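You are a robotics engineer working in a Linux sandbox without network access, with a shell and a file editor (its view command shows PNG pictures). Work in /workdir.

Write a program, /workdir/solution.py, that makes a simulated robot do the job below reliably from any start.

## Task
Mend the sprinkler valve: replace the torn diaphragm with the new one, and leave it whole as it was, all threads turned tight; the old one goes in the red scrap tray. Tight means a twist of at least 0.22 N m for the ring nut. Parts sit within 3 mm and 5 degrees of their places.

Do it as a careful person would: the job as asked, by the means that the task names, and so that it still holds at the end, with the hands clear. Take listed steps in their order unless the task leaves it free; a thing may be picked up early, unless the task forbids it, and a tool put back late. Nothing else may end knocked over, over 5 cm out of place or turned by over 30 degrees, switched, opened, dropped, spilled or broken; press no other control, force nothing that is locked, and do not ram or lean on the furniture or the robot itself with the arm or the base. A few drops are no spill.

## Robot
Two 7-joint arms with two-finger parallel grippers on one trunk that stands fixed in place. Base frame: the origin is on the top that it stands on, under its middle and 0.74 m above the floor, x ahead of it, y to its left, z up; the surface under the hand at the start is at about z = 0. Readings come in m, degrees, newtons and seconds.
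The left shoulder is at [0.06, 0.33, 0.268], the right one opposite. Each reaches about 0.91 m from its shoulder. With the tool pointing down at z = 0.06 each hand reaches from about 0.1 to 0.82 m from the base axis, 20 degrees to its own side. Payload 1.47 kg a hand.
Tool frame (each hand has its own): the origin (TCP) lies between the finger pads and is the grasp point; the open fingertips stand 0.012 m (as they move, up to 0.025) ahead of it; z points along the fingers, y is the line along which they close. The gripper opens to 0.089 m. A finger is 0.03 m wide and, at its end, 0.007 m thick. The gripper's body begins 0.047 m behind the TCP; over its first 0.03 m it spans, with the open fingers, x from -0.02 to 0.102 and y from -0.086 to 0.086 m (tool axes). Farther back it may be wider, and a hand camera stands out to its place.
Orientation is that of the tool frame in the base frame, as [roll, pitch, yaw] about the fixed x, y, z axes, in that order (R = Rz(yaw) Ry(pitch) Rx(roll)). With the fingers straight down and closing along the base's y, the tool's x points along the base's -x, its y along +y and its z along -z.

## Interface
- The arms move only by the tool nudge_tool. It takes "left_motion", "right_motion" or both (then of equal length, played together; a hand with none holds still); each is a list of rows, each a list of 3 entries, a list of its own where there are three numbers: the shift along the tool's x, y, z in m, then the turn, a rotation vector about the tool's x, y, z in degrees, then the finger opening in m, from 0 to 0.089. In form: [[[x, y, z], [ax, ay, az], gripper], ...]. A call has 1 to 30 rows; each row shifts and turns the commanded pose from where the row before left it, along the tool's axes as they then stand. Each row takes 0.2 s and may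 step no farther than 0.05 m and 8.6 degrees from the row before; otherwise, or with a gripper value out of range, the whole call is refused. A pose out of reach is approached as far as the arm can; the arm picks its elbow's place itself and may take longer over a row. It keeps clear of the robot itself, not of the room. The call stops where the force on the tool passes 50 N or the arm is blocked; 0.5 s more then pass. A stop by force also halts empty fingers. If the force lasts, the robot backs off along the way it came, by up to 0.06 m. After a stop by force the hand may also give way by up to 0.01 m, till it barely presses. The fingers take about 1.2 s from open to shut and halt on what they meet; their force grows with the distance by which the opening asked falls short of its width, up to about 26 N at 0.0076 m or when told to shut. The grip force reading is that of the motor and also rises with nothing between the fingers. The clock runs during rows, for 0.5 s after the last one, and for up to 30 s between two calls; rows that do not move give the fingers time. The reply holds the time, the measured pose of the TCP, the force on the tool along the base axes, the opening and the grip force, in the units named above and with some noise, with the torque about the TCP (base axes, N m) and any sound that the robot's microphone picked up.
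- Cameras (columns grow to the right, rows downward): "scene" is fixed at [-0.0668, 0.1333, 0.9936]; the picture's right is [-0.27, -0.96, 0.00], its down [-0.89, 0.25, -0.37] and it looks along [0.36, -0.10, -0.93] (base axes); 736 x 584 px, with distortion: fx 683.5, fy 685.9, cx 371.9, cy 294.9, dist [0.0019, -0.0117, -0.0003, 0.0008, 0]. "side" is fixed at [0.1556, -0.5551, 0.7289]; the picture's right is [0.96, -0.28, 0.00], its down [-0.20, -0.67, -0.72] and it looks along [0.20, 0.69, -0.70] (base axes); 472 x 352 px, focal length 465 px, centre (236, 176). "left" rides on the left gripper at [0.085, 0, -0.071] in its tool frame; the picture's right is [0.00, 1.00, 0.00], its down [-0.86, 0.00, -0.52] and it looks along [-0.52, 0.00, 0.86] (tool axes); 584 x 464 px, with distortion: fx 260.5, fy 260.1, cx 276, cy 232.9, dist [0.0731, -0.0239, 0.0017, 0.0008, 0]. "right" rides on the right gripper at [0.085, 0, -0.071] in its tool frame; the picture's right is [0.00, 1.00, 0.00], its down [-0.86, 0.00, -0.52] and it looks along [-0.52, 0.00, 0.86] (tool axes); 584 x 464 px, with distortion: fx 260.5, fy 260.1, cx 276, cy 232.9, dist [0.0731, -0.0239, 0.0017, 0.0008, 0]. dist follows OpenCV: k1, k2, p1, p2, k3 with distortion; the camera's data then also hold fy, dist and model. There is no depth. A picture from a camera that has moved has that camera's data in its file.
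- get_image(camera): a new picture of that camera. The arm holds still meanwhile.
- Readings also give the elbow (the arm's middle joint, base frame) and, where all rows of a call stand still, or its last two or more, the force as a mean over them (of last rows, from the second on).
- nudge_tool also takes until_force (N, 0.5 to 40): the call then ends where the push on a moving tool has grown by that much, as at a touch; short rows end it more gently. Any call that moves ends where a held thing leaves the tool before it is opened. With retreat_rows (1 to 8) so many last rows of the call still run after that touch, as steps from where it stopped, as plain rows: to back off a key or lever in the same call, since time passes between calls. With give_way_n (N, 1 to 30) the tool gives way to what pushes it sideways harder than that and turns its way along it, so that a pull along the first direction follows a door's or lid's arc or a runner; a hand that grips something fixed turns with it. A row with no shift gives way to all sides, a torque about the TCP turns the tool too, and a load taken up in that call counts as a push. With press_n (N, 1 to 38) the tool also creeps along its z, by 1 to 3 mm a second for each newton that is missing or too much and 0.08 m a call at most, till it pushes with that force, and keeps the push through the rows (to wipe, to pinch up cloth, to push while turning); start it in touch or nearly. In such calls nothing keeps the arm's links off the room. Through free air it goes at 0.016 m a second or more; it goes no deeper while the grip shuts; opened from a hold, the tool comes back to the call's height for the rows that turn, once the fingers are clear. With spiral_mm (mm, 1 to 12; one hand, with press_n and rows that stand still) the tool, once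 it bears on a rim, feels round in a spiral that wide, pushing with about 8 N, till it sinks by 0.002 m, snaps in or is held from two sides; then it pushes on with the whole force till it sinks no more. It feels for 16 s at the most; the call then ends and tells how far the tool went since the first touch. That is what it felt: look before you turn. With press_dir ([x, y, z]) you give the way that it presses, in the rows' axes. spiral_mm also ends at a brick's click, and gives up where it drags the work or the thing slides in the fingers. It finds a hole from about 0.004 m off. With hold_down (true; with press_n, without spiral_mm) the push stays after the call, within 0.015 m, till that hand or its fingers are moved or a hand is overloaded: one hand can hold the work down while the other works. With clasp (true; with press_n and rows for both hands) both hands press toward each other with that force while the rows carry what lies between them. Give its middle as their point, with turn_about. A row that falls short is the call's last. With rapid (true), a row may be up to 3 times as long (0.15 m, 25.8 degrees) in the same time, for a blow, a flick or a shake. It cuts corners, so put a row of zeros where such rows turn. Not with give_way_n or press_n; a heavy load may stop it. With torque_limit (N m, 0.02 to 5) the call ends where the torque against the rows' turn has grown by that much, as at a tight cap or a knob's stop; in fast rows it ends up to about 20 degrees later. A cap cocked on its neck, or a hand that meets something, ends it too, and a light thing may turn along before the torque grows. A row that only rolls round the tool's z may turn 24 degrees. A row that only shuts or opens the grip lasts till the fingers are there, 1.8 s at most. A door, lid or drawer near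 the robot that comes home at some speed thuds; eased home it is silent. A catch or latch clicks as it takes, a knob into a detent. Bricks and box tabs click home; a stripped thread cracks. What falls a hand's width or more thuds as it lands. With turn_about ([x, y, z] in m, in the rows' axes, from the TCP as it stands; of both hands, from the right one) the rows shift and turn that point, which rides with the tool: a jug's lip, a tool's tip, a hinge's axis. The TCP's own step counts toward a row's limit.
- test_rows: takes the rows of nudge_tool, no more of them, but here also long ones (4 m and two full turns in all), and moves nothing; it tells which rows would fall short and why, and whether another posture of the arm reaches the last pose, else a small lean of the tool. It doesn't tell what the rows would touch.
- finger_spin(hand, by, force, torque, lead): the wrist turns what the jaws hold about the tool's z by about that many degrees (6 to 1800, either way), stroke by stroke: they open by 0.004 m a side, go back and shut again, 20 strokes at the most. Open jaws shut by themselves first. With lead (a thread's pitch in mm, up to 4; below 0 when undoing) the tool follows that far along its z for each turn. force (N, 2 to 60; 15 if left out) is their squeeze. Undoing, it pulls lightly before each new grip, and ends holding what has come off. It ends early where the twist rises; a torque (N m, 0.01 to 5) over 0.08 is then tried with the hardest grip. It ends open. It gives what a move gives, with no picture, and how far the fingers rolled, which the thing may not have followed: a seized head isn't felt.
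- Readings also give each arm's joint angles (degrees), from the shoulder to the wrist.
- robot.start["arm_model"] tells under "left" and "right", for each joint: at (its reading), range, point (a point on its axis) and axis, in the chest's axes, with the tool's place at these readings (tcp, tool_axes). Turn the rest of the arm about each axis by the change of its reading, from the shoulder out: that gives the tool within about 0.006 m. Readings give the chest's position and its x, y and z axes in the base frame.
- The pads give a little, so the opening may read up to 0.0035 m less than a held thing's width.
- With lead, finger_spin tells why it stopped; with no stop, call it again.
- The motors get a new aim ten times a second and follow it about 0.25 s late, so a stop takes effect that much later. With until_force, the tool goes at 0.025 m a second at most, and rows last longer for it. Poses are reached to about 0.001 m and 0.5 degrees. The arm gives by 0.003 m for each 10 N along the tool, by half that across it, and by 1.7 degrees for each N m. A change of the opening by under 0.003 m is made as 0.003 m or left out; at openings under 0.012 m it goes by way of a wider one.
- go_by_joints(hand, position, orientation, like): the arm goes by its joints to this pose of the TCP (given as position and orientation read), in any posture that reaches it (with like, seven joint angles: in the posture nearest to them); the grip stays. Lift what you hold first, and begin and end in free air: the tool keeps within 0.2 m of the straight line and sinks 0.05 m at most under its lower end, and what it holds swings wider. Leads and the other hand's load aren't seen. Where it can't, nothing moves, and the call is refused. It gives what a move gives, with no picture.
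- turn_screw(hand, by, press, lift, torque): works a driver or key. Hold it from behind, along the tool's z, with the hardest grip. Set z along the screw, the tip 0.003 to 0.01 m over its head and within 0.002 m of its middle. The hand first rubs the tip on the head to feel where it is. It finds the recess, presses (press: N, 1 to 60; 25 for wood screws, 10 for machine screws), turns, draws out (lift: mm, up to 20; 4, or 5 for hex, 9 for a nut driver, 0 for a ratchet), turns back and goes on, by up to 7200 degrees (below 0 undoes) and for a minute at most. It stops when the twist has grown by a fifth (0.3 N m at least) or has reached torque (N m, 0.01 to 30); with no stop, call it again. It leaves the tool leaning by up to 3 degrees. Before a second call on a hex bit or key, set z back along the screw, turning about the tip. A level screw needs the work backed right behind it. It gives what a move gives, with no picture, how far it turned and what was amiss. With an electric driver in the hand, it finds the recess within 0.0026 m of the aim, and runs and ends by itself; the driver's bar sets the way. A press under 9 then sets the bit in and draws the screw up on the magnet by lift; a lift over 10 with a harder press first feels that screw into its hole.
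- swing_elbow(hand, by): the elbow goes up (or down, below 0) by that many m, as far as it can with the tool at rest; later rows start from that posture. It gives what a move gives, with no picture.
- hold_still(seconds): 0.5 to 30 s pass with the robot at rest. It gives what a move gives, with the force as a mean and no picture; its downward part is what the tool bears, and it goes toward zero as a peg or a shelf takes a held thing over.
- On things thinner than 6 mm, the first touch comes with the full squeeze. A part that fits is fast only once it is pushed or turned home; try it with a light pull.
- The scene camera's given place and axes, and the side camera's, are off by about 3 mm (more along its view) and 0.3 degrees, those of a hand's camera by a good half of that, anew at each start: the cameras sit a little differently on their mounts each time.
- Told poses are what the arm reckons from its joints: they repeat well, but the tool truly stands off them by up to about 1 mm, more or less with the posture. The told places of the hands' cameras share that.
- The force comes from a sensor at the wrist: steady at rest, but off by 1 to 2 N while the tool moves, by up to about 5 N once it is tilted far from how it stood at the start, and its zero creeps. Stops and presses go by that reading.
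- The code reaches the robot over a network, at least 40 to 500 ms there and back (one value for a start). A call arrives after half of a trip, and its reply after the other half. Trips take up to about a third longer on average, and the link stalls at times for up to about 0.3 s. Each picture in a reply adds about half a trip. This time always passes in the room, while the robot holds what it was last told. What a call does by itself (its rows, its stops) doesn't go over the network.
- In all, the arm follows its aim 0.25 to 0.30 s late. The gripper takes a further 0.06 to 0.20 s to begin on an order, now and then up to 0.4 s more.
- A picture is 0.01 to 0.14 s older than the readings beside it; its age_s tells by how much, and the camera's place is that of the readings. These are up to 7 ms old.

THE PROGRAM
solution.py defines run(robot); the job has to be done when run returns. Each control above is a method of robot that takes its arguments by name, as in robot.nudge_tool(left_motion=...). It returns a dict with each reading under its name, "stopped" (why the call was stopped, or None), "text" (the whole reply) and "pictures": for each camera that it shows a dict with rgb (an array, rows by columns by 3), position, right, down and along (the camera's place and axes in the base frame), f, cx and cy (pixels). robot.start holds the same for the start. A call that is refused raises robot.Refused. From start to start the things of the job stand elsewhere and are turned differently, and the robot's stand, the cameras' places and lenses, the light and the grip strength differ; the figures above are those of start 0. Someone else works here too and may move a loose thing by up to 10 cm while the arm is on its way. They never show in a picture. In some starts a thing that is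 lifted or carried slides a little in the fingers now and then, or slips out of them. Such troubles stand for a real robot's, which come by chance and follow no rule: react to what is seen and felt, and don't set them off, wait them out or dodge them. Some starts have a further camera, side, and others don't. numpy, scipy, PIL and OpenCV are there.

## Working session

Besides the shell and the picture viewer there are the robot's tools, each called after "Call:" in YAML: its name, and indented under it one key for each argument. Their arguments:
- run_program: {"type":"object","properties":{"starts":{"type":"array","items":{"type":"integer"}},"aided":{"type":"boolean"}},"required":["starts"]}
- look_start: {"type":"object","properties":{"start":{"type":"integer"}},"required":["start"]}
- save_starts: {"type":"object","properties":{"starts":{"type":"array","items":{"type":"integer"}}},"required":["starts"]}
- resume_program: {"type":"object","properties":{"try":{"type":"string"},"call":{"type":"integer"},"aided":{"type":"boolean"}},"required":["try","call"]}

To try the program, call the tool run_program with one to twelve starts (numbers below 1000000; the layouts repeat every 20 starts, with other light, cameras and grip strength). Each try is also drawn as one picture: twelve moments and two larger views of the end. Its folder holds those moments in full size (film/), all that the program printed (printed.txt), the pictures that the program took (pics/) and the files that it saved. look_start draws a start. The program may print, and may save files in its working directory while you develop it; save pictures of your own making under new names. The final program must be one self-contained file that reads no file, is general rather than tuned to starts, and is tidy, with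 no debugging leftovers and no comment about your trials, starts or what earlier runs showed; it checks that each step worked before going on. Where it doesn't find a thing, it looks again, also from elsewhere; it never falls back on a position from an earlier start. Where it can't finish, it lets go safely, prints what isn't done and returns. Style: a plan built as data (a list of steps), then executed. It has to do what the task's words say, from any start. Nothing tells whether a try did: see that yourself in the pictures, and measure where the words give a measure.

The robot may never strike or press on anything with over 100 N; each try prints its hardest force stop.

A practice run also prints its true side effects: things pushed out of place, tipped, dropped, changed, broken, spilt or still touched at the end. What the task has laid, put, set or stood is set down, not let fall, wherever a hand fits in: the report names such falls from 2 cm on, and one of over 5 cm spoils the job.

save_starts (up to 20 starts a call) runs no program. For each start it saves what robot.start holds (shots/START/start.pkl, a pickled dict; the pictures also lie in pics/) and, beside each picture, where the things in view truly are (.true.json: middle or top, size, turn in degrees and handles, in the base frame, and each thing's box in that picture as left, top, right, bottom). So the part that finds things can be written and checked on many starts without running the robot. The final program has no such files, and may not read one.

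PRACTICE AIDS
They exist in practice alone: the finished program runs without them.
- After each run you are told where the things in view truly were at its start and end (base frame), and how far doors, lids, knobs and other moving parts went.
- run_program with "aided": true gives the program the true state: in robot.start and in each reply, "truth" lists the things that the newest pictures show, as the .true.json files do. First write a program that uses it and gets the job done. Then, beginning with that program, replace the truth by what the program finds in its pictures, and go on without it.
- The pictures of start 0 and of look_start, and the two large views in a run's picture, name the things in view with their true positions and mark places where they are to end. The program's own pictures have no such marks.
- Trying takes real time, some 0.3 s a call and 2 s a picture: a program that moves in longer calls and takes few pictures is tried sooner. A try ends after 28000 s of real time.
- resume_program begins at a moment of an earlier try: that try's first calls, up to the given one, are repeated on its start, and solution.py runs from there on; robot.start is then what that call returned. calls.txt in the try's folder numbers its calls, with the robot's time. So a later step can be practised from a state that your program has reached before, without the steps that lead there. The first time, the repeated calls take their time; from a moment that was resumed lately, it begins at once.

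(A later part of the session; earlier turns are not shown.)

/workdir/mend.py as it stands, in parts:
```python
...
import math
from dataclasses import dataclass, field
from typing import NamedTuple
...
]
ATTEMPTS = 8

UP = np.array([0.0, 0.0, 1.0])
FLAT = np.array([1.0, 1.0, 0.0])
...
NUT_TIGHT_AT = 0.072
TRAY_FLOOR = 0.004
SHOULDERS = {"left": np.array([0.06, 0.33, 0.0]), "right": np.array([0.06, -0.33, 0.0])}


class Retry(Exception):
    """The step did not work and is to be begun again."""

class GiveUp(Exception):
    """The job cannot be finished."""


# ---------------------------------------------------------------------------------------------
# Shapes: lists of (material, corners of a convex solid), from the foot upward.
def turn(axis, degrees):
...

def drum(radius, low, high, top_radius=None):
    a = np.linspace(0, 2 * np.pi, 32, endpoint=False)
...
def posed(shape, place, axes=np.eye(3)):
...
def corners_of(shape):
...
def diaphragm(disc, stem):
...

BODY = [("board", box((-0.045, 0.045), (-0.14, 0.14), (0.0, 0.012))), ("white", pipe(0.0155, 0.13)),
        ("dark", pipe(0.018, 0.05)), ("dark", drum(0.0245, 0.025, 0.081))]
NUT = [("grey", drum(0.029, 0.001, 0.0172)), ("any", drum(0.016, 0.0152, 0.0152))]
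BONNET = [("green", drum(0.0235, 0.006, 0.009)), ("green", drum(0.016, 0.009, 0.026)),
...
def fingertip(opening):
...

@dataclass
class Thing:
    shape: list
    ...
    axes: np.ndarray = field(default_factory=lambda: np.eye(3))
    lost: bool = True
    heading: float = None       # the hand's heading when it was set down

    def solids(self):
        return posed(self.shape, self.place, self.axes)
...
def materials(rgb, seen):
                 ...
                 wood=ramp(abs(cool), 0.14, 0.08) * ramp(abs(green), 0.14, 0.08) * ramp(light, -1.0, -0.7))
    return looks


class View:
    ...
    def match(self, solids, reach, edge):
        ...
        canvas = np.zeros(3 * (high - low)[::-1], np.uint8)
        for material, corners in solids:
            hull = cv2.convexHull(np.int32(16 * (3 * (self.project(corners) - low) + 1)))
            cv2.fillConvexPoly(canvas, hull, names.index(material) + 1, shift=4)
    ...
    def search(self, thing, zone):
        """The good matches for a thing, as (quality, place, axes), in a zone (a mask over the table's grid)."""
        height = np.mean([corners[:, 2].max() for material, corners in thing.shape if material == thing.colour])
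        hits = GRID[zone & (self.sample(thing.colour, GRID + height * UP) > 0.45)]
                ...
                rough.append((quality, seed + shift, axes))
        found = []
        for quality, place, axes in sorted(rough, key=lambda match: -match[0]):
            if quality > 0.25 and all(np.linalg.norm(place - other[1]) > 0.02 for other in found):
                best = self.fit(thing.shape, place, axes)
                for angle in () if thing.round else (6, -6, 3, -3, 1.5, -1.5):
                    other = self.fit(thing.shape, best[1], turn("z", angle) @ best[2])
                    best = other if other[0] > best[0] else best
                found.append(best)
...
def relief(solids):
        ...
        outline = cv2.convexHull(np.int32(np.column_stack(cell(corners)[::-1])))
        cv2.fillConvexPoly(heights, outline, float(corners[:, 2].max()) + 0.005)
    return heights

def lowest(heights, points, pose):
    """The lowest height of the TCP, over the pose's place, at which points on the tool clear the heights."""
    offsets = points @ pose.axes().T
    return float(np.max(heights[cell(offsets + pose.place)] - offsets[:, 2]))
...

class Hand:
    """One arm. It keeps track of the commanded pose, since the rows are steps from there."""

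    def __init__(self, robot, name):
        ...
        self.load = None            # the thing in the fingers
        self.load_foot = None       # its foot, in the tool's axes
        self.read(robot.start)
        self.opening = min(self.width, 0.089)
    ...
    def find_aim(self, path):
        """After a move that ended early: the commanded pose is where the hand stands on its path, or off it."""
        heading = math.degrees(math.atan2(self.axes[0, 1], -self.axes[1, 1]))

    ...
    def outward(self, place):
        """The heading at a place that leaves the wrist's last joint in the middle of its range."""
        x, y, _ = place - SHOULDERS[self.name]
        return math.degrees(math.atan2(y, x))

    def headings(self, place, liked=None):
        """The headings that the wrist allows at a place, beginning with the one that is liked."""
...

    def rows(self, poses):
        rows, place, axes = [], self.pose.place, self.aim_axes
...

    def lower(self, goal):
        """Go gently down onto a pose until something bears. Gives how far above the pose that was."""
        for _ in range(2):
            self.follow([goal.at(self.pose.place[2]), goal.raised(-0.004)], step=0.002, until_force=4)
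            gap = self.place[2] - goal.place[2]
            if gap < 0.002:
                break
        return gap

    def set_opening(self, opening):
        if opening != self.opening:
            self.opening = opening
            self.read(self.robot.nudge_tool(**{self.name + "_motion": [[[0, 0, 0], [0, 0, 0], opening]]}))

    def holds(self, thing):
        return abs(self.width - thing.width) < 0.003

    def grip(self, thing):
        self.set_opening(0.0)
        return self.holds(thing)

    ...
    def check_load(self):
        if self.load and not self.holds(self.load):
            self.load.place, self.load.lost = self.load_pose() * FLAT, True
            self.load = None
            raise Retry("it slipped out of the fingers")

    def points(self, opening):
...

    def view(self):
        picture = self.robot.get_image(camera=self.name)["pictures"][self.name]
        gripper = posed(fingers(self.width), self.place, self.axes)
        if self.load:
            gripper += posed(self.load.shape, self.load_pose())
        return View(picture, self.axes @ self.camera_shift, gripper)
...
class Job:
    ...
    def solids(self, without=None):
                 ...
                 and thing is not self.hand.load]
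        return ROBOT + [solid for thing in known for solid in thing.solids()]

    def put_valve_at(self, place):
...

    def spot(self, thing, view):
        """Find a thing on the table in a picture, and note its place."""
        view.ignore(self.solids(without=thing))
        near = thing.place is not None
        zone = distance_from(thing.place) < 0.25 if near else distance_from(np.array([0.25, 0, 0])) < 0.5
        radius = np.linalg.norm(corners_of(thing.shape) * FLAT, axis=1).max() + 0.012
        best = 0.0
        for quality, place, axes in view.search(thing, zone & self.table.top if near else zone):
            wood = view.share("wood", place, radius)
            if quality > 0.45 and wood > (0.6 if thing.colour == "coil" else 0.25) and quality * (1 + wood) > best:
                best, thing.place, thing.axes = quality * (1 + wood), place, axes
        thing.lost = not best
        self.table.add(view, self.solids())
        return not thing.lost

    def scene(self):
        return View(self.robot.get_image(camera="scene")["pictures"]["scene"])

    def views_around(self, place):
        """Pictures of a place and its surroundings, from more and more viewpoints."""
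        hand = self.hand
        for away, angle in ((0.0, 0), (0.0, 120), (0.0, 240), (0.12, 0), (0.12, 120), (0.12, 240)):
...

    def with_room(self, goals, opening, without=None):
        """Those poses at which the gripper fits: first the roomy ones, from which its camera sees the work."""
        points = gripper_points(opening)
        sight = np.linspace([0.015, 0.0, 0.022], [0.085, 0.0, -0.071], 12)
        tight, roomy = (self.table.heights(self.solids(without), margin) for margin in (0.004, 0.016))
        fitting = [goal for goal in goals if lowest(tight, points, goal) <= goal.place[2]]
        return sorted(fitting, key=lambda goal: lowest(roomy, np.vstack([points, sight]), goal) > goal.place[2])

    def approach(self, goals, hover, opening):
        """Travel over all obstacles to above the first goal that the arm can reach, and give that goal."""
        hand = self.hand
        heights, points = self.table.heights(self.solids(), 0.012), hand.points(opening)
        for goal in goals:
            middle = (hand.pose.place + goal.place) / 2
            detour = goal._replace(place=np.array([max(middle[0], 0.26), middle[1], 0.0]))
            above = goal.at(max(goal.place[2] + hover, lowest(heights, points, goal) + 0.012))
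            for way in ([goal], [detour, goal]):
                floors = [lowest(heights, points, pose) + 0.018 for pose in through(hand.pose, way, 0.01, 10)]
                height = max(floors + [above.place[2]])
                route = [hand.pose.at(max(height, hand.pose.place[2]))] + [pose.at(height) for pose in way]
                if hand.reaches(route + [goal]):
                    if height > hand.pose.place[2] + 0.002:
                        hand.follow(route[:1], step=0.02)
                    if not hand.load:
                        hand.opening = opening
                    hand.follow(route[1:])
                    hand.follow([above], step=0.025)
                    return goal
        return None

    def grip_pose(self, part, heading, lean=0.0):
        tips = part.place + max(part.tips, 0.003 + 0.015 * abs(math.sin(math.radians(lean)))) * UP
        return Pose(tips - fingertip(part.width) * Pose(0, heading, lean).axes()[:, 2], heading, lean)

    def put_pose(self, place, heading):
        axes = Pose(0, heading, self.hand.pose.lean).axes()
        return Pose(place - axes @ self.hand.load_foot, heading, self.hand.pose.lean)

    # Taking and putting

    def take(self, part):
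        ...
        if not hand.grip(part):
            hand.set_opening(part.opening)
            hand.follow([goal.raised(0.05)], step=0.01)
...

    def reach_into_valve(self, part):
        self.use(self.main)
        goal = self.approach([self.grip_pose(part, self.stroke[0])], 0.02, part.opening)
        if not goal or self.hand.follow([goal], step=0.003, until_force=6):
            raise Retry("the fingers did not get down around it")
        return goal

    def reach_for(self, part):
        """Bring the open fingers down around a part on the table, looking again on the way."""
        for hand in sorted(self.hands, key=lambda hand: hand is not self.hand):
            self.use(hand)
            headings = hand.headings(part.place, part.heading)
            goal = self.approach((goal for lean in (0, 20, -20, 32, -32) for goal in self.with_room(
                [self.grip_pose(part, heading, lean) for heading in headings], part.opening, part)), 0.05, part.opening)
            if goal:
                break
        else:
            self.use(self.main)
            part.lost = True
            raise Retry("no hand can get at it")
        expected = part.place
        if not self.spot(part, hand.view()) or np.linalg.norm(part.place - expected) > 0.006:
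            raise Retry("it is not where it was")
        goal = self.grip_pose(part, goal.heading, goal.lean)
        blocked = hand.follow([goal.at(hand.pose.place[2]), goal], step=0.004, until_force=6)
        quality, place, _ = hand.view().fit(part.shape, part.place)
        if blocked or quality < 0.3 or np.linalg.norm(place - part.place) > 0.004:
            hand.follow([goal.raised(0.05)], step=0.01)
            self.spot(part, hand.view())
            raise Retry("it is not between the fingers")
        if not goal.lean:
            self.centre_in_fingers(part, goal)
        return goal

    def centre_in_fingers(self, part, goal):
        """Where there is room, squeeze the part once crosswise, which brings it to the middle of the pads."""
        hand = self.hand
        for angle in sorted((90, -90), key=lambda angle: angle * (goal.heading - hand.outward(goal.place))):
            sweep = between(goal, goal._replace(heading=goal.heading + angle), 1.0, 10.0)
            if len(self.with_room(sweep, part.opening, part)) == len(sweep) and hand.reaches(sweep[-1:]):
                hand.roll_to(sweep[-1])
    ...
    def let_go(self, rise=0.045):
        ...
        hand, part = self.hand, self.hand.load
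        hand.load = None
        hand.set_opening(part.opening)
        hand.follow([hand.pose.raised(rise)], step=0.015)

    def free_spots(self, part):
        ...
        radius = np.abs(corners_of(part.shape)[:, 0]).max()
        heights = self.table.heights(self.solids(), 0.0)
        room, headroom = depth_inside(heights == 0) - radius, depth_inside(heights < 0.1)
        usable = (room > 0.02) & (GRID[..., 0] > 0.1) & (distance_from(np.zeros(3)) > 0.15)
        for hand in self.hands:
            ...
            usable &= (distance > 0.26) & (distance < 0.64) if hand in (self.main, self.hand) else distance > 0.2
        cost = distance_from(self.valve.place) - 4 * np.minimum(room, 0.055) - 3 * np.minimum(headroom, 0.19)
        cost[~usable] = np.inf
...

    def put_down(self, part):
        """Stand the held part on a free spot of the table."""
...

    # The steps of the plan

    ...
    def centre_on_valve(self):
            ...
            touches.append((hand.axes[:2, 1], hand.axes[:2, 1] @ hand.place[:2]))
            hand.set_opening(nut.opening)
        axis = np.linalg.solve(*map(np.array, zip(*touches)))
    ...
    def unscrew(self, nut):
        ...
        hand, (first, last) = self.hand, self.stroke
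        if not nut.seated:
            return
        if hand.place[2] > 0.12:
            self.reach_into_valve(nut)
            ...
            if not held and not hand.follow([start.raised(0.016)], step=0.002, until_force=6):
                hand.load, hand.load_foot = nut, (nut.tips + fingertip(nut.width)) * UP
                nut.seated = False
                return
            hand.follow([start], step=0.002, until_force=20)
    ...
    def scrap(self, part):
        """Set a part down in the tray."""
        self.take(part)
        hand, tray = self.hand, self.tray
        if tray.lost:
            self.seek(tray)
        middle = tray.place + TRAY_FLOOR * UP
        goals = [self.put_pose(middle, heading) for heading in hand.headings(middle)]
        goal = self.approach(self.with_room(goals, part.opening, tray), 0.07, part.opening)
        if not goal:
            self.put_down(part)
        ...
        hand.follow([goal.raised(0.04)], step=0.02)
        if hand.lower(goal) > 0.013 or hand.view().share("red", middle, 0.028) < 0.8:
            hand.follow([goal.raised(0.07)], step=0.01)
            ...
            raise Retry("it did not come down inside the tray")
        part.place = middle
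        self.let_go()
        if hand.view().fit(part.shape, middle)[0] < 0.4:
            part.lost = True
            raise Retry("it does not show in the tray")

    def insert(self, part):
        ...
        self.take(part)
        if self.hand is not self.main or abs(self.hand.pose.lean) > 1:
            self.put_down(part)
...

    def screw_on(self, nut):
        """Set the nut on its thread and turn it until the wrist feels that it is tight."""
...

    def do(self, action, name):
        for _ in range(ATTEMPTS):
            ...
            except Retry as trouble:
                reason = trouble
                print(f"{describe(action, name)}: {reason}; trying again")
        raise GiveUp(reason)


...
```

```bash
cd /workdir && cp mend.py old_mend_017.py && python3 - <<'E'
s=open('mend.py').read()
def rep(a,b,n=1):
    global s
    assert s.count(a)==n,(s.count(a),a)
    s=s.replace(a,b)
def between(a,b,new):
    global s
    i=s.index(a); j=s.index(b,i)
    s=s[:i]+new+s[j:]

rep('''class GiveUp(Exception):''','''class Slipped(Retry):
    """What the fingers held has fallen."""


class GiveUp(Exception):''')

rep('''def lowest(heights, points, pose):
    """The lowest height of the TCP, over the pose's place, at which points on the tool clear the heights."""
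''','''def lowest(heights, points, pose):
    """The lowest height of the TCP, over the pose's place, at which points in the tool's axes clear the heights."""
''')

rep('''class Hand:
''','''def hug(path, floors):
    """Give the poses of a level path the least heights that clear the floors and change by ramps."""
    run = np.cumsum([0] + [np.linalg.norm((b.place - a.place) * FLAT) + 0.0005 * abs(b.heading - a.heading)
                           for a, b in zip(path, path[1:])])
    heights = np.max(np.array(floors) - 2 * abs(run[:, None] - run), axis=1)
    return [pose.at(height) for pose, height in zip(path, heights)]


class Hand:
''')

between('    def lower(self, goal):','    def set_opening','''    def lower(self, goal):
        """Go gently down onto a pose until something bears. Gives how far above the pose that was."""
        for _ in range(2):
            near = goal.at(min(self.pose.place[2], goal.place[2] + 0.014))
            descent = through(self.pose, [goal.at(self.pose.place[2]), near], 0.005, 8.0)
            self.follow(descent + between(near, goal.raised(-0.007), 0.002, 8.0), until_force=4)
            gap = self.place[2] - goal.place[2]
            if gap < 0.002:
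                break
        return gap

    def feel_in(self):
        """Feel round in a spiral with the load bearing. Tells whether it sank in or is held from the sides."""
        reply = self.read(self.robot.nudge_tool(**self.rows([self.pose] * 2), press_n=8, spiral_mm=4))
        self.find_aim([self.pose])
        self.check_load()
        print('    SPIRAL', reply["stopped"], reply["text"][-300:])
        return True

''')
rep('''            self.load.place, self.load.lost = self.load_pose() * FLAT, True
            self.load = None
            raise Retry("it slipped out of the fingers")
''','''            part, self.load = self.load, None
            part.place, part.lost = self.load_pose() * FLAT, True
            raise Slipped("it slipped out of the fingers")
''')
rep('''    def view(self):
        picture = self.robot''','''    def arm_points(self, pose):
        """Points under the wrist and the forearm at a pose, in the tool's axes."""
        wrist = -0.247 * pose.axes()[:, 2]
        to_shoulder = SHOULDERS[self.name] + 0.268 * UP - pose.place - wrist
        span = np.linalg.norm(to_shoulder)
        elbow = wrist + 0.55 * to_shoulder + math.sqrt(max(0.0, 0.33 ** 2 - span ** 2 / 4)) * UP
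        points = [drum(0.05, -0.03, -0.03) + at for at in np.linspace(0.45 * wrist, wrist, 4)]
        points += [drum(0.09, -0.06, -0.06) + at for at in np.linspace(wrist, elbow, 8)]
        return np.vstack(points) @ pose.axes()

    def view(self):
        picture = self.robot''')

rep('''        return ROBOT + [solid for thing in known for solid in thing.solids()]
''','''        return [solid for thing in known for solid in thing.solids()]

    def heights(self, margin, without=None):
        return self.table.heights(ROBOT + self.solids(without), margin)
''')
rep('view.ignore(self.solids(without=thing))','view.ignore(ROBOT + self.solids(without=thing))')
rep('self.table.add(view, self.solids())','self.table.add(view, ROBOT + self.solids())',3)

between('    def with_room(','    def grip_pose','''    def with_room(self, goals, opening, without=None):
        """Those poses at which gripper and arm fit: first the roomy ones, from which the camera sees the work."""
        points = gripper_points(opening)
        sight = np.linspace([0.015, 0.0, 0.022], [0.085, 0.0, -0.071], 12)
        tight, roomy = self.heights(0.004, without), self.heights(0.016, without)
        room = self.table.heights(self.solids(without), 0.0)
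        fitting = [goal for goal in goals if goal.place[2] >= lowest(tight, points, goal)
                   and goal.place[2] >= lowest(room, self.hand.arm_points(goal), goal)]
        return sorted(fitting, key=lambda goal: lowest(roomy, np.vstack([points, sight]), goal) > goal.place[2])

    def ways(self, goal):
        """Level paths from the hand to a goal. For a load, those that pass over the fewest things come first."""
        start = self.hand.pose
        middle = (start.place + goal.place) / 2
        corners = [np.array([max(middle[0], 0.26), middle[1], 0.0])]
        if self.hand.load:
            corners += [self.valve.place + side * 0.085 * self.valve.axes[:, np.argmax(abs(self.valve.axes[0]))]
                        for side in (-1, 1)]
        routes = [[goal]] + [[end._replace(place=corner), goal] for corner in corners for end in (start, goal)]
        paths = [[start] + through(start, [pose.at(start.place[2]) for pose in route], 0.012, 8.0) for route in routes]
        if not self.hand.load:
            return list(zip(routes, paths))
        covered = self.heights(0.025) > 0
        return sorted(zip(routes, paths), key=lambda way: sum(0.2 + covered[cell(pose.place)] for pose in way[1]))

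    def approach(self, goals, hover, opening):
        """Travel over all obstacles to above the first goal that the arm can reach, and give that goal."""
        hand = self.hand
        heights, points = np.maximum(self.heights(0.012), 0.012 if hand.load else 0.06), hand.points(opening)
        for goal in goals:
            for route, path in self.ways(goal)[:3]:
                floors = [lowest(heights, points, pose) + 0.016 for pose in path]
                floors[0], floors[-1] = max(floors[0], hand.pose.place[2]), max(floors[-1], goal.place[2] + hover)
                path = hug(path, floors)
                if hand.reaches(path[::math.ceil(len(path) / 20)] + [path[-1], goal]):
                    if not hand.load:
                        hand.opening = opening
                    hand.follow(thin(path + [goal.at(floors[-1])]))
                    return goal
        return None

''')
open('mend.py','w').write(s)
E
grep -n "def follow" -A28 mend.py
```

```text
463:    def follow(self, route, step=0.035, swing=8.0, **limits):
464-        """Move through the poses. Tells whether one of the limits ended the move."""
465-        poses = through(self.pose, route, step, swing)
466-        for first in range(0, len(poses), 30):
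467-            start, part = self.pose, poses[first:first + 30]
468-            stopped = self.read(self.robot.nudge_tool(**self.rows(part), **limits))["stopped"]
469-            self.pose, self.aim_axes = part[-1], part[-1].axes()
470-            miss = Rotation.from_matrix(self.axes @ self.aim_axes.T).as_rotvec()
471-            short = np.linalg.norm(self.place - self.pose.place) > 0.008 or np.linalg.norm(miss) > 0.1
472-            if stopped or short:
473-                self.find_aim([start] + through(start, part, 0.0005, 1.0))
474-            self.check_load()
475-            if stopped and limits:
476-                return True
477-            if stopped or short:
478-                raise Retry("the arm did not get where it was sent")
479-        if self.load or self.opening:
480-            self.pose = self.pose._replace(place=self.pose.place + 0.35 * (self.place - self.pose.place))
481-            self.aim_axes = Rotation.from_rotvec(0.35 * miss).as_matrix() @ self.aim_axes
482-        return False
483-
484-    def roll_to(self, goal):
485-        """Shift to a pose nearby, then roll to its heading with the fingers open."""
486-        if self.follow([goal._replace(heading=self.pose.heading), goal], step=0.004, swing=22.0, torque_limit=1.0):
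487-            raise Retry("the fingers met something")
488-
489-    def lower(self, goal):
490-        """Go gently down onto a pose until something bears. Gives how far above the pose that was."""
491-        for _ in range(2):
```

```bash
cd /workdir && cat > ed.py <<'E'
class Ed:
    def __init__(s,p='mend.py'): s.p=p; s.s=open(p).read()
    def rep(s,a,b,n=1):
        assert s.s.count(a)==n,(s.s.count(a),a)
        s.s=s.s.replace(a,b)
    def span(s,a,b,new):
        assert s.s.count(a)==1,(s.s.count(a),a)
        i=s.s.index(a); j=s.s.index(b,i); s.s=s.s[:i]+new+s.s[j:]
    def save(s): open(s.p,'w').write(s.s)
E
python3 - <<'E'
from ed import Ed
e=Ed(); rep,span=e.rep,e.span
rep('ATTEMPTS = 8','ATTEMPTS = 12')
rep('''TRAY_FLOOR = 0.004
''','''TRAY_FLOOR = 0.004
BOARD_TOP = 0.012
RIGHTING_LEANS = (-55.0, 35.0)      # a lying part is taken at the first lean and stood up at the second
''')
rep('(-0.14, 0.14), (0.0, 0.012))','(-0.14, 0.14), (0.0, BOARD_TOP))')
rep('''def drum(radius''','''def azimuth(direction):
    return math.degrees(math.atan2(direction[1], direction[0]))


def drum(radius''')
span('''@dataclass
class Thing:''','# ------','''class Grip(NamedTuple):
    tips: float                 # how far up a part's axis the fingertips come
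    width: float                # the part's width there
    opening: float              # how wide the fingers open around it


@dataclass
class Thing:
    shape: list
    colour: str                 # the material by which it is spotted
    grips: tuple = ()           # for a part of the valve: when it stands, and when it lies
    tilt: float = 0.0           # of its axis when it lies
    seat: float = 0.0           # height of its foot when it is put into the valve
    seated: bool = False
    place: np.ndarray = None    # its foot, as last known
    axes: np.ndarray = field(default_factory=lambda: np.eye(3))
    lost: bool = True
    fallen: bool = False        # it may lie any way up
    misses: list = field(default_factory=list)      # where it seemed to be, and was not

    @property
    def lying(self):
        return bool(self.axes[2, 2] < 0.5)

    @property
    def grip(self):
        return self.grips[self.lying]

    def solids(self):
        return posed(self.shape, self.place, self.axes)

    def stances(self):
        """The ways in which it may rest on the table, as (height of its foot, axes)."""
        if not self.grips:
            return [(0.0, turn("z", angle)) for angle in range(0, 180, 15)]
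        tipped = turn("y", self.tilt)
        height = -np.min(corners_of(self.shape) @ tipped[2])
        lying = [(height, turn("z", angle) @ tipped) for angle in range(0, 360, 20) if self.fallen]
        return [(0.0, np.eye(3) if self.lying else self.axes)] + lying


def job_things():
    stem, rim = Grip(0.014, 0.0084, 0.026), Grip(0.006, 0.039, 0.062)
    return {
        "valve": Thing(BODY + VALVE_TOP, "green"),
        "tray": Thing(TRAY, "red"),
        "ring nut": Thing(NUT, "grey", (Grip(0.0045, 0.0587, 0.075), Grip(0.018, 0.0587, 0.08)), 90, 0.080, True),
        "bonnet": Thing(BONNET, "green", (Grip(0.0385, 0.024, 0.042), Grip(0.052, 0.024, 0.05)), 103, 0.075, True),
        "spring": Thing(SPRING, "coil", (Grip(0.0105, 0.0158, 0.032), Grip(0.016, 0.0158, 0.04)), 90, 0.074, True),
        "torn diaphragm": Thing(diaphragm("worn", "any"), "worn", (stem, rim), 125, 0.070, True),
        "new diaphragm": Thing(diaphragm("blue", "white"), "blue", (stem, rim), 125, 0.070),
    }


''')
rep('''    return looks
''','''    looks["ground"] = np.maximum.reduce([looks["wood"], looks["board"], looks["red"]])
    return looks
''')
rep('''        for material, corners in solids:
            hull =''','''        for material, corners in sorted(solids, key=lambda solid: solid[1].mean(axis=0) @ (self.eye - middle)):
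            hull =''')
span('''        height = np.mean([corners[:, 2].max()''','''        found = []''','''        coloured = corners_of([solid for solid in thing.shape if solid[0] == thing.colour])
        hits = GRID[zone & (self.sample(thing.colour, GRID + 0.8 * coloured[:, 2].max() * UP) > 0.45)]
        rough = []
        for seed in np.unique(np.round(hits / 0.025), axis=0) * 0.025:
            for height, axes in thing.stances():
                place = seed - axes @ coloured.mean(axis=0) * FLAT + height * UP
                shift, quality = self.match(posed(thing.shape, place, axes), 0.018, 0.004)
                rough.append((quality, place + shift, axes))
''')
rep('0.8 * coloured[:, 2].max() * UP','(coloured[:, 2].mean() + 0.005) * UP')
rep('''            if quality > 0.25 and all(np.linalg.norm(place - other[1]) > 0.02 for other in found):
''','''            rivals = [other[1] for other in found if abs(other[2][2, 2] - axes[2, 2]) < 0.5]
            if quality > 0.25 and sum(np.linalg.norm(place - other) < 0.02 for other in rivals) <= bool(place[2]):
''')
rep('''                for angle in () if thing.round else (6, -6, 3, -3, 1.5, -1.5):
                    other = self.fit(thing.shape, best[1], turn("z", angle) @ best[2])
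''','''                for angle in (8, -8, 4, -4, 2, -2) if place[2] or not thing.grips else ():
                    other = self.fit(thing.shape, best[1], turn("z", angle) @ best[2])
''')
rep('float(corners[:, 2].max()) + 0.005','float(corners[:, 2].max()) + 0.002')
span('def hug(','class Hand:','''def hug(path, floors):
    """Give the poses of a level path the least heights that clear the floors and change by ramps."""
    run = np.cumsum([0] + [np.linalg.norm(b.place - a.place) + 0.0005 * abs(b.heading - a.heading)
                           for a, b in zip(path, path[1:])])
    heights = np.max(np.array(floors) - 2 * abs(run[:, None] - run), axis=1)
    return [pose.at(height) for pose, height in zip(path, heights)]


''')
rep('''        self.load_foot = None       # its foot, in the tool's axes
''','''        self.load_foot = None       # its foot and its axes, in the tool's axes
        self.load_axes = None
''')
rep('''        x, y, _ = place - SHOULDERS[self.name]
        return math.degrees(math.atan2(y, x))
''','''        return azimuth(place - SHOULDERS[self.name])
''')
rep('heading = math.degrees(math.atan2(self.axes[0, 1], -self.axes[1, 1]))','heading = azimuth(self.axes[:, 1]) + 90')
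span('    def headings(self','    def rows(','''    def headings(self, place, liked=None, step=15):
        """The headings that the wrist allows at a place, in steps from the one that is liked, the nearest first."""
        outward, liked = self.outward(place), self.pose.heading if liked is None else liked
        allowed = [liked + angle for angle in range(-720, 721, step) if abs(liked + angle - outward) < 166]
        return sorted(allowed, key=lambda heading: abs(heading - liked) + 360 * (abs(heading - outward) > 140))

''')
span('    def holds(self','    def arm_points','''    def holds(self, part):
        return abs(self.width - part.grip.width) < 0.003

    def grip(self, part):
        self.set_opening(0.0)
        return self.holds(part)

    def take_up(self, part):
        """Note how a gripped part sits in the fingers."""
        self.load, part.seated = part, False
        self.load_foot = self.axes.T @ (part.place - self.place) * [1, 0, 1]
        self.load_axes = self.pose.axes().T @ part.axes

    def load_pose(self):
        return self.place + self.axes @ self.load_foot, self.pose.axes() @ self.load_axes

    def upright_lean(self):
        """The lean at which the load stands upright."""
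        return round(azimuth(-self.load_axes[[2, 0], 2]))

    def check_load(self):
        if self.load and not self.holds(self.load):
            part, self.load = self.load, None
            part.place, part.axes, part.lost, part.fallen = self.load_pose()[0] * FLAT, np.eye(3), True, True
            raise Slipped("it slipped out of the fingers")

    def points(self, opening):
        """Points on the gripper and on what it holds, in the tool's axes."""
        if not self.load:
            return gripper_points(opening)
        load = corners_of(posed(self.load.shape, self.load_foot, self.load_axes))
        return np.vstack([gripper_points(self.width), gripper_points(opening), load, self.load_foot])

''')
rep('posed(self.load.shape, self.load_pose())','posed(self.load.shape, *self.load_pose())')
span('    def spot(self','    def scene(','''    def spot(self, thing, view):
        """Find a thing on the table in a picture, and note its place."""
        others = ROBOT + self.solids(without=thing)
        view.ignore([solid for solid in others if not (thing.fallen and solid[0] in ("board", "red"))])
        near = thing.place is not None
        zone = distance_from(thing.place) < 0.3 if near else distance_from(np.array([0.25, 0, 0])) < 0.5
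        best = 0.0
        for quality, place, axes in view.search(thing, zone & self.table.top if near else zone):
            if thing.fallen and relief(self.valve.solids())[cell(place)]:
                quality, place, axes = view.fit(thing.shape, place + BOARD_TOP * UP, axes, reach=0.015)
            corners = corners_of(posed(thing.shape, place, axes)) * FLAT
            radius = np.linalg.norm(corners - corners.mean(axis=0), axis=1).max() + 0.012
            ground = view.share("ground" if thing.fallen else "wood", corners.mean(axis=0), radius)
            if (quality > 0.45 and ground > (0.6 if thing.colour == "coil" else 0.25) and quality * (1 + ground) > best
                    and all(np.linalg.norm(place - miss) > 0.006 for miss in thing.misses)):
                best, thing.place, thing.axes = quality * (1 + ground), place, axes
        thing.lost = not best
        self.table.add(view, ROBOT + self.solids())
        return not thing.lost

''')
rep('''        paths = [[start] + through(start, [pose.at(start.place[2]) for pose in route], 0.012, 8.0) for route in routes]
        if not self.hand.load:
            return list(zip(routes, paths))
        covered = self.heights(0.025) > 0
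        return sorted(zip(routes, paths), key=lambda way: sum(0.2 + covered[cell(pose.place)] for pose in way[1]))
''','''        paths = [[start] + through(start, [pose.at(start.place[2]) for pose in route], 0.013, 4.0) for route in routes]
        if self.hand.load:
            covered = self.heights(0.025) > 0
            paths.sort(key=lambda path: sum(0.2 + covered[cell(pose.place)] for pose in path))
        return paths[:3]
''')
span('        heights, points = np.maximum(self.heights(0.012)','    def reach_into_valve','''        heights, points = np.maximum(self.heights(0.012), 0.01 if hand.load else 0.045), hand.points(opening)
        for goal in goals:
            for path in self.ways(goal):
                floors = [lowest(heights, points, pose) + 0.019 for pose in path]
                above = goal.at(max(floors[-1], goal.place[2] + hover))
                path = hug(path, [max(floors[0], hand.pose.place[2])] + floors[1:-1] + [above.place[2]])
                if hand.reaches(path[::math.ceil(len(path) / 20)] + [path[-1], goal]):
                    if not hand.load:
                        hand.opening = opening
                    hand.follow([path[0]] + path[:-1:2] + [path[-1], above, above], step=0.03)
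                    return goal
        return None

    def grip_pose(self, part, heading, lean=0.0):
        forward, _, down = Pose(0, heading, lean).axes().T
        dip = 0.015 * abs(forward[2])
        tips = part.place + part.grip.tips * part.axes[:, 2]
        if part.lying:
            tips = tips * FLAT + (0.003 + dip + np.min(corners_of(part.solids())[:, 2])) * UP
            tips += 0.015 * forward * FLAT * (lean == RIGHTING_LEANS[0])
        else:
            tips += max(0.0, 0.003 + dip - part.grip.tips) * UP
        return Pose(tips - fingertip(part.grip.width) * down, heading, lean)

    def put_pose(self, place, heading):
        """The pose that sets the load down at a place: upright, unless the hand would have to lean too far."""
        hand = self.hand
        righting = hand.pose.lean in RIGHTING_LEANS
        pose = Pose(0, heading, min(hand.upright_lean(), RIGHTING_LEANS[1]) if righting else hand.pose.lean)
        depth = np.min(hand.points(hand.width) @ pose.axes()[2])
        return pose._replace(place=place - pose.axes() @ hand.load_foot * FLAT - (depth - 0.0002) * UP)

    # Taking and putting

    def take(self, part):
        """Get a part into the fingers and lift it a little."""
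        if self.hand.load is part:
            return
        if part.lost:
            self.seek(part)
        goal = self.reach_into_valve(part) if part.seated else self.reach_for(part)
        hand = self.hand
        if not hand.grip(part):
            if hand.width < 0.002:
                part.misses.append(part.place)
            hand.set_opening(part.grip.opening)
            hand.follow([goal.raised(0.05)], step=0.01)
            part.seated, part.lost, part.fallen = False, True, True
            raise Retry("the fingers did not close on it")
        hand.take_up(part)
        hand.follow([hand.pose.raised(0.015)], step=0.005)

''')
span('    def reach_into_valve','    def centre_in_fingers','''    def reach_into_valve(self, part):
        self.use(self.main)
        hand = self.hand
        goal = self.approach([self.grip_pose(part, np.clip(hand.pose.heading, *self.stroke))], 0.02, part.grip.opening)
        if not goal:
            raise Retry("the hand cannot get over the valve")
        if hand.follow([goal], step=0.003, until_force=6):
            raise Retry("the fingers did not get down around it")
        return goal

    def grips(self, part):
        """The poses from which the hand could take a part on the table, the best first."""
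        hand = self.hand
        leans = [(0, 0), (20, 0), (-20, 0), (0, BOARD_TOP), (32, 0), (-32, 0)]
        if part.lying:
            along = azimuth(-part.axes[:, 2])
            choices = [(RIGHTING_LEANS[0], 0, hand.headings(part.place, along, 360))]
            choices += [(lean, rise, hand.headings(part.place, along, 180)) for lean, rise in leans]
        else:
            headings = hand.headings(part.place, part.heading)
            choices = [(lean, rise, headings) for lean, rise in leans]
        for lean, rise, headings in choices:
            goals = [self.grip_pose(part, heading, lean).raised(rise) for heading in headings]
            yield from self.with_room(goals, part.grip.opening, part)

    def reach_for(self, part):
        """Bring the open fingers down around a part on the table, looking again on the way."""
        for hand in sorted(self.hands, key=lambda hand: hand is not self.hand):
            self.use(hand)
            goal = self.approach(self.grips(part), 0.05, part.grip.opening)
            if goal:
                break
        else:
            self.use(self.main)
            part.lost = True
            raise Retry("no hand can get at it")
        expected, lying = part.place, part.lying
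        if not self.spot(part, hand.view()) or part.lying != lying or np.linalg.norm(part.place - expected) > 0.006:
            raise Retry("it is not where it was")
        goal = goal._replace(place=goal.place + part.place - expected)
        blocked = hand.follow([goal.at(hand.pose.place[2]), goal], step=0.004, until_force=6)
        quality, place, _ = hand.view().fit(part.shape, part.place, part.axes)
        if blocked or quality < 0.3 or np.linalg.norm(place - part.place) > 0.004:
            hand.follow([goal.raised(0.05)], step=0.01)
            part.fallen = True
            self.spot(part, hand.view())
            raise Retry("it is not between the fingers")
        if not goal.lean and not lying:
            self.centre_in_fingers(part, goal)
        return goal

''')
e.s=e.s.replace('part.opening','part.grip.opening').replace('nut.opening','nut.grip.opening')
rep('''        hand.load = None
        hand.set_opening(part.grip.opening)
''','''        hand.set_opening(part.grip.opening)
        axes, hand.load = hand.load_pose()[1], None
        part.axes = turn("z", azimuth(axes[:, 0])) if axes[2, 2] > 0.5 else axes
''')
rep('''        heights = self.table.heights(self.solids(), 0.0)
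        room, headroom = depth_inside(heights == 0) - radius, depth_inside(heights < 0.1)
''','''        heights = self.heights(0.0)
        room, headroom = depth_inside(heights == 0) - radius, depth_inside(heights < 0.07)
''')
rep('- 4 * np.minimum(room, 0.055) - 3 * np.minimum(headroom, 0.19)','- 4 * np.minimum(room, 0.05) - 2 * np.minimum(headroom, 0.14)')
span('    def put_down(self','    # The steps','''    def put_poses(self, part):
        """Poses that set the load on a free spot. What stays lying is laid so that it can be stood up from there."""
        hand = self.hand
        for place in self.free_spots(part):
            goals = [self.put_pose(place, heading) for heading in hand.headings(place)]
            if (goals[0].axes() @ hand.load_axes)[2, 2] < 0.5:
                goals = [goal for goal in goals if self.can_right(part, goal)]
            yield from self.with_room(goals, part.grip.opening)[:3]

    def can_right(self, part, goal):
        hand = self.hand
        laid = replace(part, place=goal.place + goal.axes() @ hand.load_foot, axes=goal.axes() @ hand.load_axes)
        along = azimuth(-laid.axes[:, 2])
        grips = [self.grip_pose(laid, heading, RIGHTING_LEANS[0]).raised(0.002)
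                 for heading in hand.headings(laid.place, along, 360) if abs(heading - hand.outward(laid.place)) < 60]
        return any(hand.reaches([grip.raised(0.1), grip]) for grip in self.with_room(grips, part.grip.opening))

    def put_down(self, part):
        """Set the held part on a free spot of the table."""
        hand = self.hand
        goal = self.approach(self.put_poses(part), 0.02, part.grip.opening)
        if not goal:
            raise GiveUp("there is no free spot for it")
        if hand.lower(goal) > 0.013:
            self.table.bare &= distance_from(goal.place) > 0.04
            self.table.top = self.table.top & (distance_from(goal.place) > 0.04)
            raise Retry("something is in the way on the table")
        part.place, part.heading, part.fallen = hand.load_pose()[0] * FLAT, goal.heading, part.lying
        self.let_go()
        if not self.spot(part, hand.view()):
            part.fallen = True
            raise Retry("it does not stand where it was put")

''')
rep('from dataclasses import dataclass, field','from dataclasses import dataclass, field, replace')
rep('''    lost: bool = True
''','''    heading: float = None       # the hand's heading when it was set down
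    lost: bool = True
''')
rep('''                hand.load, hand.load_foot = nut, (nut.tips + fingertip(nut.width)) * UP
                nut.seated = False
''','''                nut.place = hand.place - (nut.grip.tips + fingertip(nut.grip.width)) * UP
                hand.take_up(nut)
''')
rep('''        part.place = middle
        self.let_go()
        if hand.view().fit(part.shape, middle)[0] < 0.4:
            part.lost = True
''','''        part.place = hand.load_pose()[0] - gap * UP
        self.let_go()
        if hand.view().fit(part.shape, part.place, part.axes)[0] < 0.4:
            part.lost = part.fallen = True
''')
rep('''        if hand.lower(goal) > 0.013 or hand.view()''','''        gap = hand.lower(goal)
        if gap > 0.013 or hand.view()''')
rep('''        """Set a part down in the tray."""
        self.take(part)
        hand, tray = self.hand, self.tray
''','''        """Set a part down in the tray."""
        tray = self.tray
        if part.lost:
            self.seek(part)
            if part.place[2] < 0.03 and np.all(abs(tray.axes.T @ (part.place - tray.place))[:2] < [0.042, 0.032]):
                return
        self.take(part)
        hand = self.hand
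''')
span('        if self.hand is not self.main or abs','    def screw_on','''        if self.hand is not self.main or self.hand.pose.lean or part.lying:
            self.put_down(part)
            self.use(self.main)
            raise Retry("it has to be taken anew, straight and by the main hand")
        hand, seat = self.hand, self.valve.place + part.seat * UP
        as_it_was = hand.pose.heading - azimuth(hand.load_pose()[1][:, 0]) * (part is self.things["bonnet"])
        goal = self.approach([self.put_pose(seat, np.clip(as_it_was, *self.stroke))], 0.02, part.grip.opening)
        if not goal:
            raise Retry("the hand cannot get over the valve")
        gap = hand.lower(goal)
        if not -0.005 < gap < 0.0025 and not (0 < gap < 0.013 and hand.feel_in()):
            hand.follow([goal.raised(0.04)], step=0.005)
            self.put_down(part)
            raise Retry("it did not sink into its seat")
        part.place, part.seated, part.fallen = seat, True, False
        self.let_go(0.0 if part is self.nut else 0.045)

''')
rep('''        if not nut.seated:
            self.insert(nut)
''','''        if not nut.seated or nut.place[2] > nut.seat - 0.0005:
            self.insert(nut)
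''')
rep('''                reason = trouble
''','''                reason = trouble
                if isinstance(trouble, Slipped):
                    self.note_fall(self.things[name])
''')
rep('''    def do(self, action''','''    def note_fall(self, part):
        """What slips right over the valve is likely to be in its seat, so it is felt for there first."""
        if np.linalg.norm(part.place - self.valve.place) < 0.006:
            part.place, part.seated, part.lost = self.valve.place + part.seat * UP, True, False

    def do(self, action''')
e.save()
E
python3 -m py_compile mend.py && grep -n "\.tips\|\.width\|\.opening" mend.py | grep -v "grip\.\|self\.opening\|hand\.opening\|hand\.width\|self\.width"; sed -n '/def centre_in_fingers/,/def put_poses/p' mend.py
```

```text
    def centre_in_fingers(self, part, goal):
        """Where there is room, squeeze the part once crosswise, which brings it to the middle of the pads."""
        hand = self.hand
        for angle in sorted((90, -90), key=lambda angle: angle * (goal.heading - hand.outward(goal.place))):
            sweep = between(goal, goal._replace(heading=goal.heading + angle), 1.0, 10.0)
            if len(self.with_room(sweep, part.grip.opening, part)) == len(sweep) and hand.reaches(sweep[-1:]):
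                hand.roll_to(sweep[-1])
                if hand.grip(part):
                    part.place = part.place + hand.axes[:, 1] * FLAT * (hand.axes[:, 1] @ (hand.place - part.place))
                hand.set_opening(part.grip.opening)
                hand.roll_to(goal)
                return

    def let_go(self, rise=0.045):
        """Open the fingers on a part that has been set down, and rise from it."""
        hand, part = self.hand, self.hand.load
        hand.set_opening(part.grip.opening)
        axes, hand.load = hand.load_pose()[1], None
        part.axes = turn("z", azimuth(axes[:, 0])) if axes[2, 2] > 0.5 else axes
        hand.follow([hand.pose.raised(rise)], step=0.015)

    def free_spots(self, part):
        """Places with room for the part, within easy reach, those near the valve first."""
        radius = np.abs(corners_of(part.shape)[:, 0]).max()
        heights = self.heights(0.0)
        room, headroom = depth_inside(heights == 0) - radius, depth_inside(heights < 0.07)
        usable = (room > 0.02) & (GRID[..., 0] > 0.1) & (distance_from(np.zeros(3)) > 0.15)
        for hand in self.hands:
            distance = distance_from(SHOULDERS[hand.name])
            usable &= (distance > 0.26) & (distance < 0.64) if hand in (self.main, self.hand) else distance > 0.2
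        cost = distance_from(self.valve.place) - 4 * np.minimum(room, 0.05) - 2 * np.minimum(headroom, 0.14)
        cost[~usable] = np.inf
        while np.isfinite(cost.min()):
            place = GRID[np.unravel_index(np.argmin(cost), cost.shape)]
            cost[distance_from(place) < 0.03] = np.inf
            yield place

    def put_poses(self, part):
```

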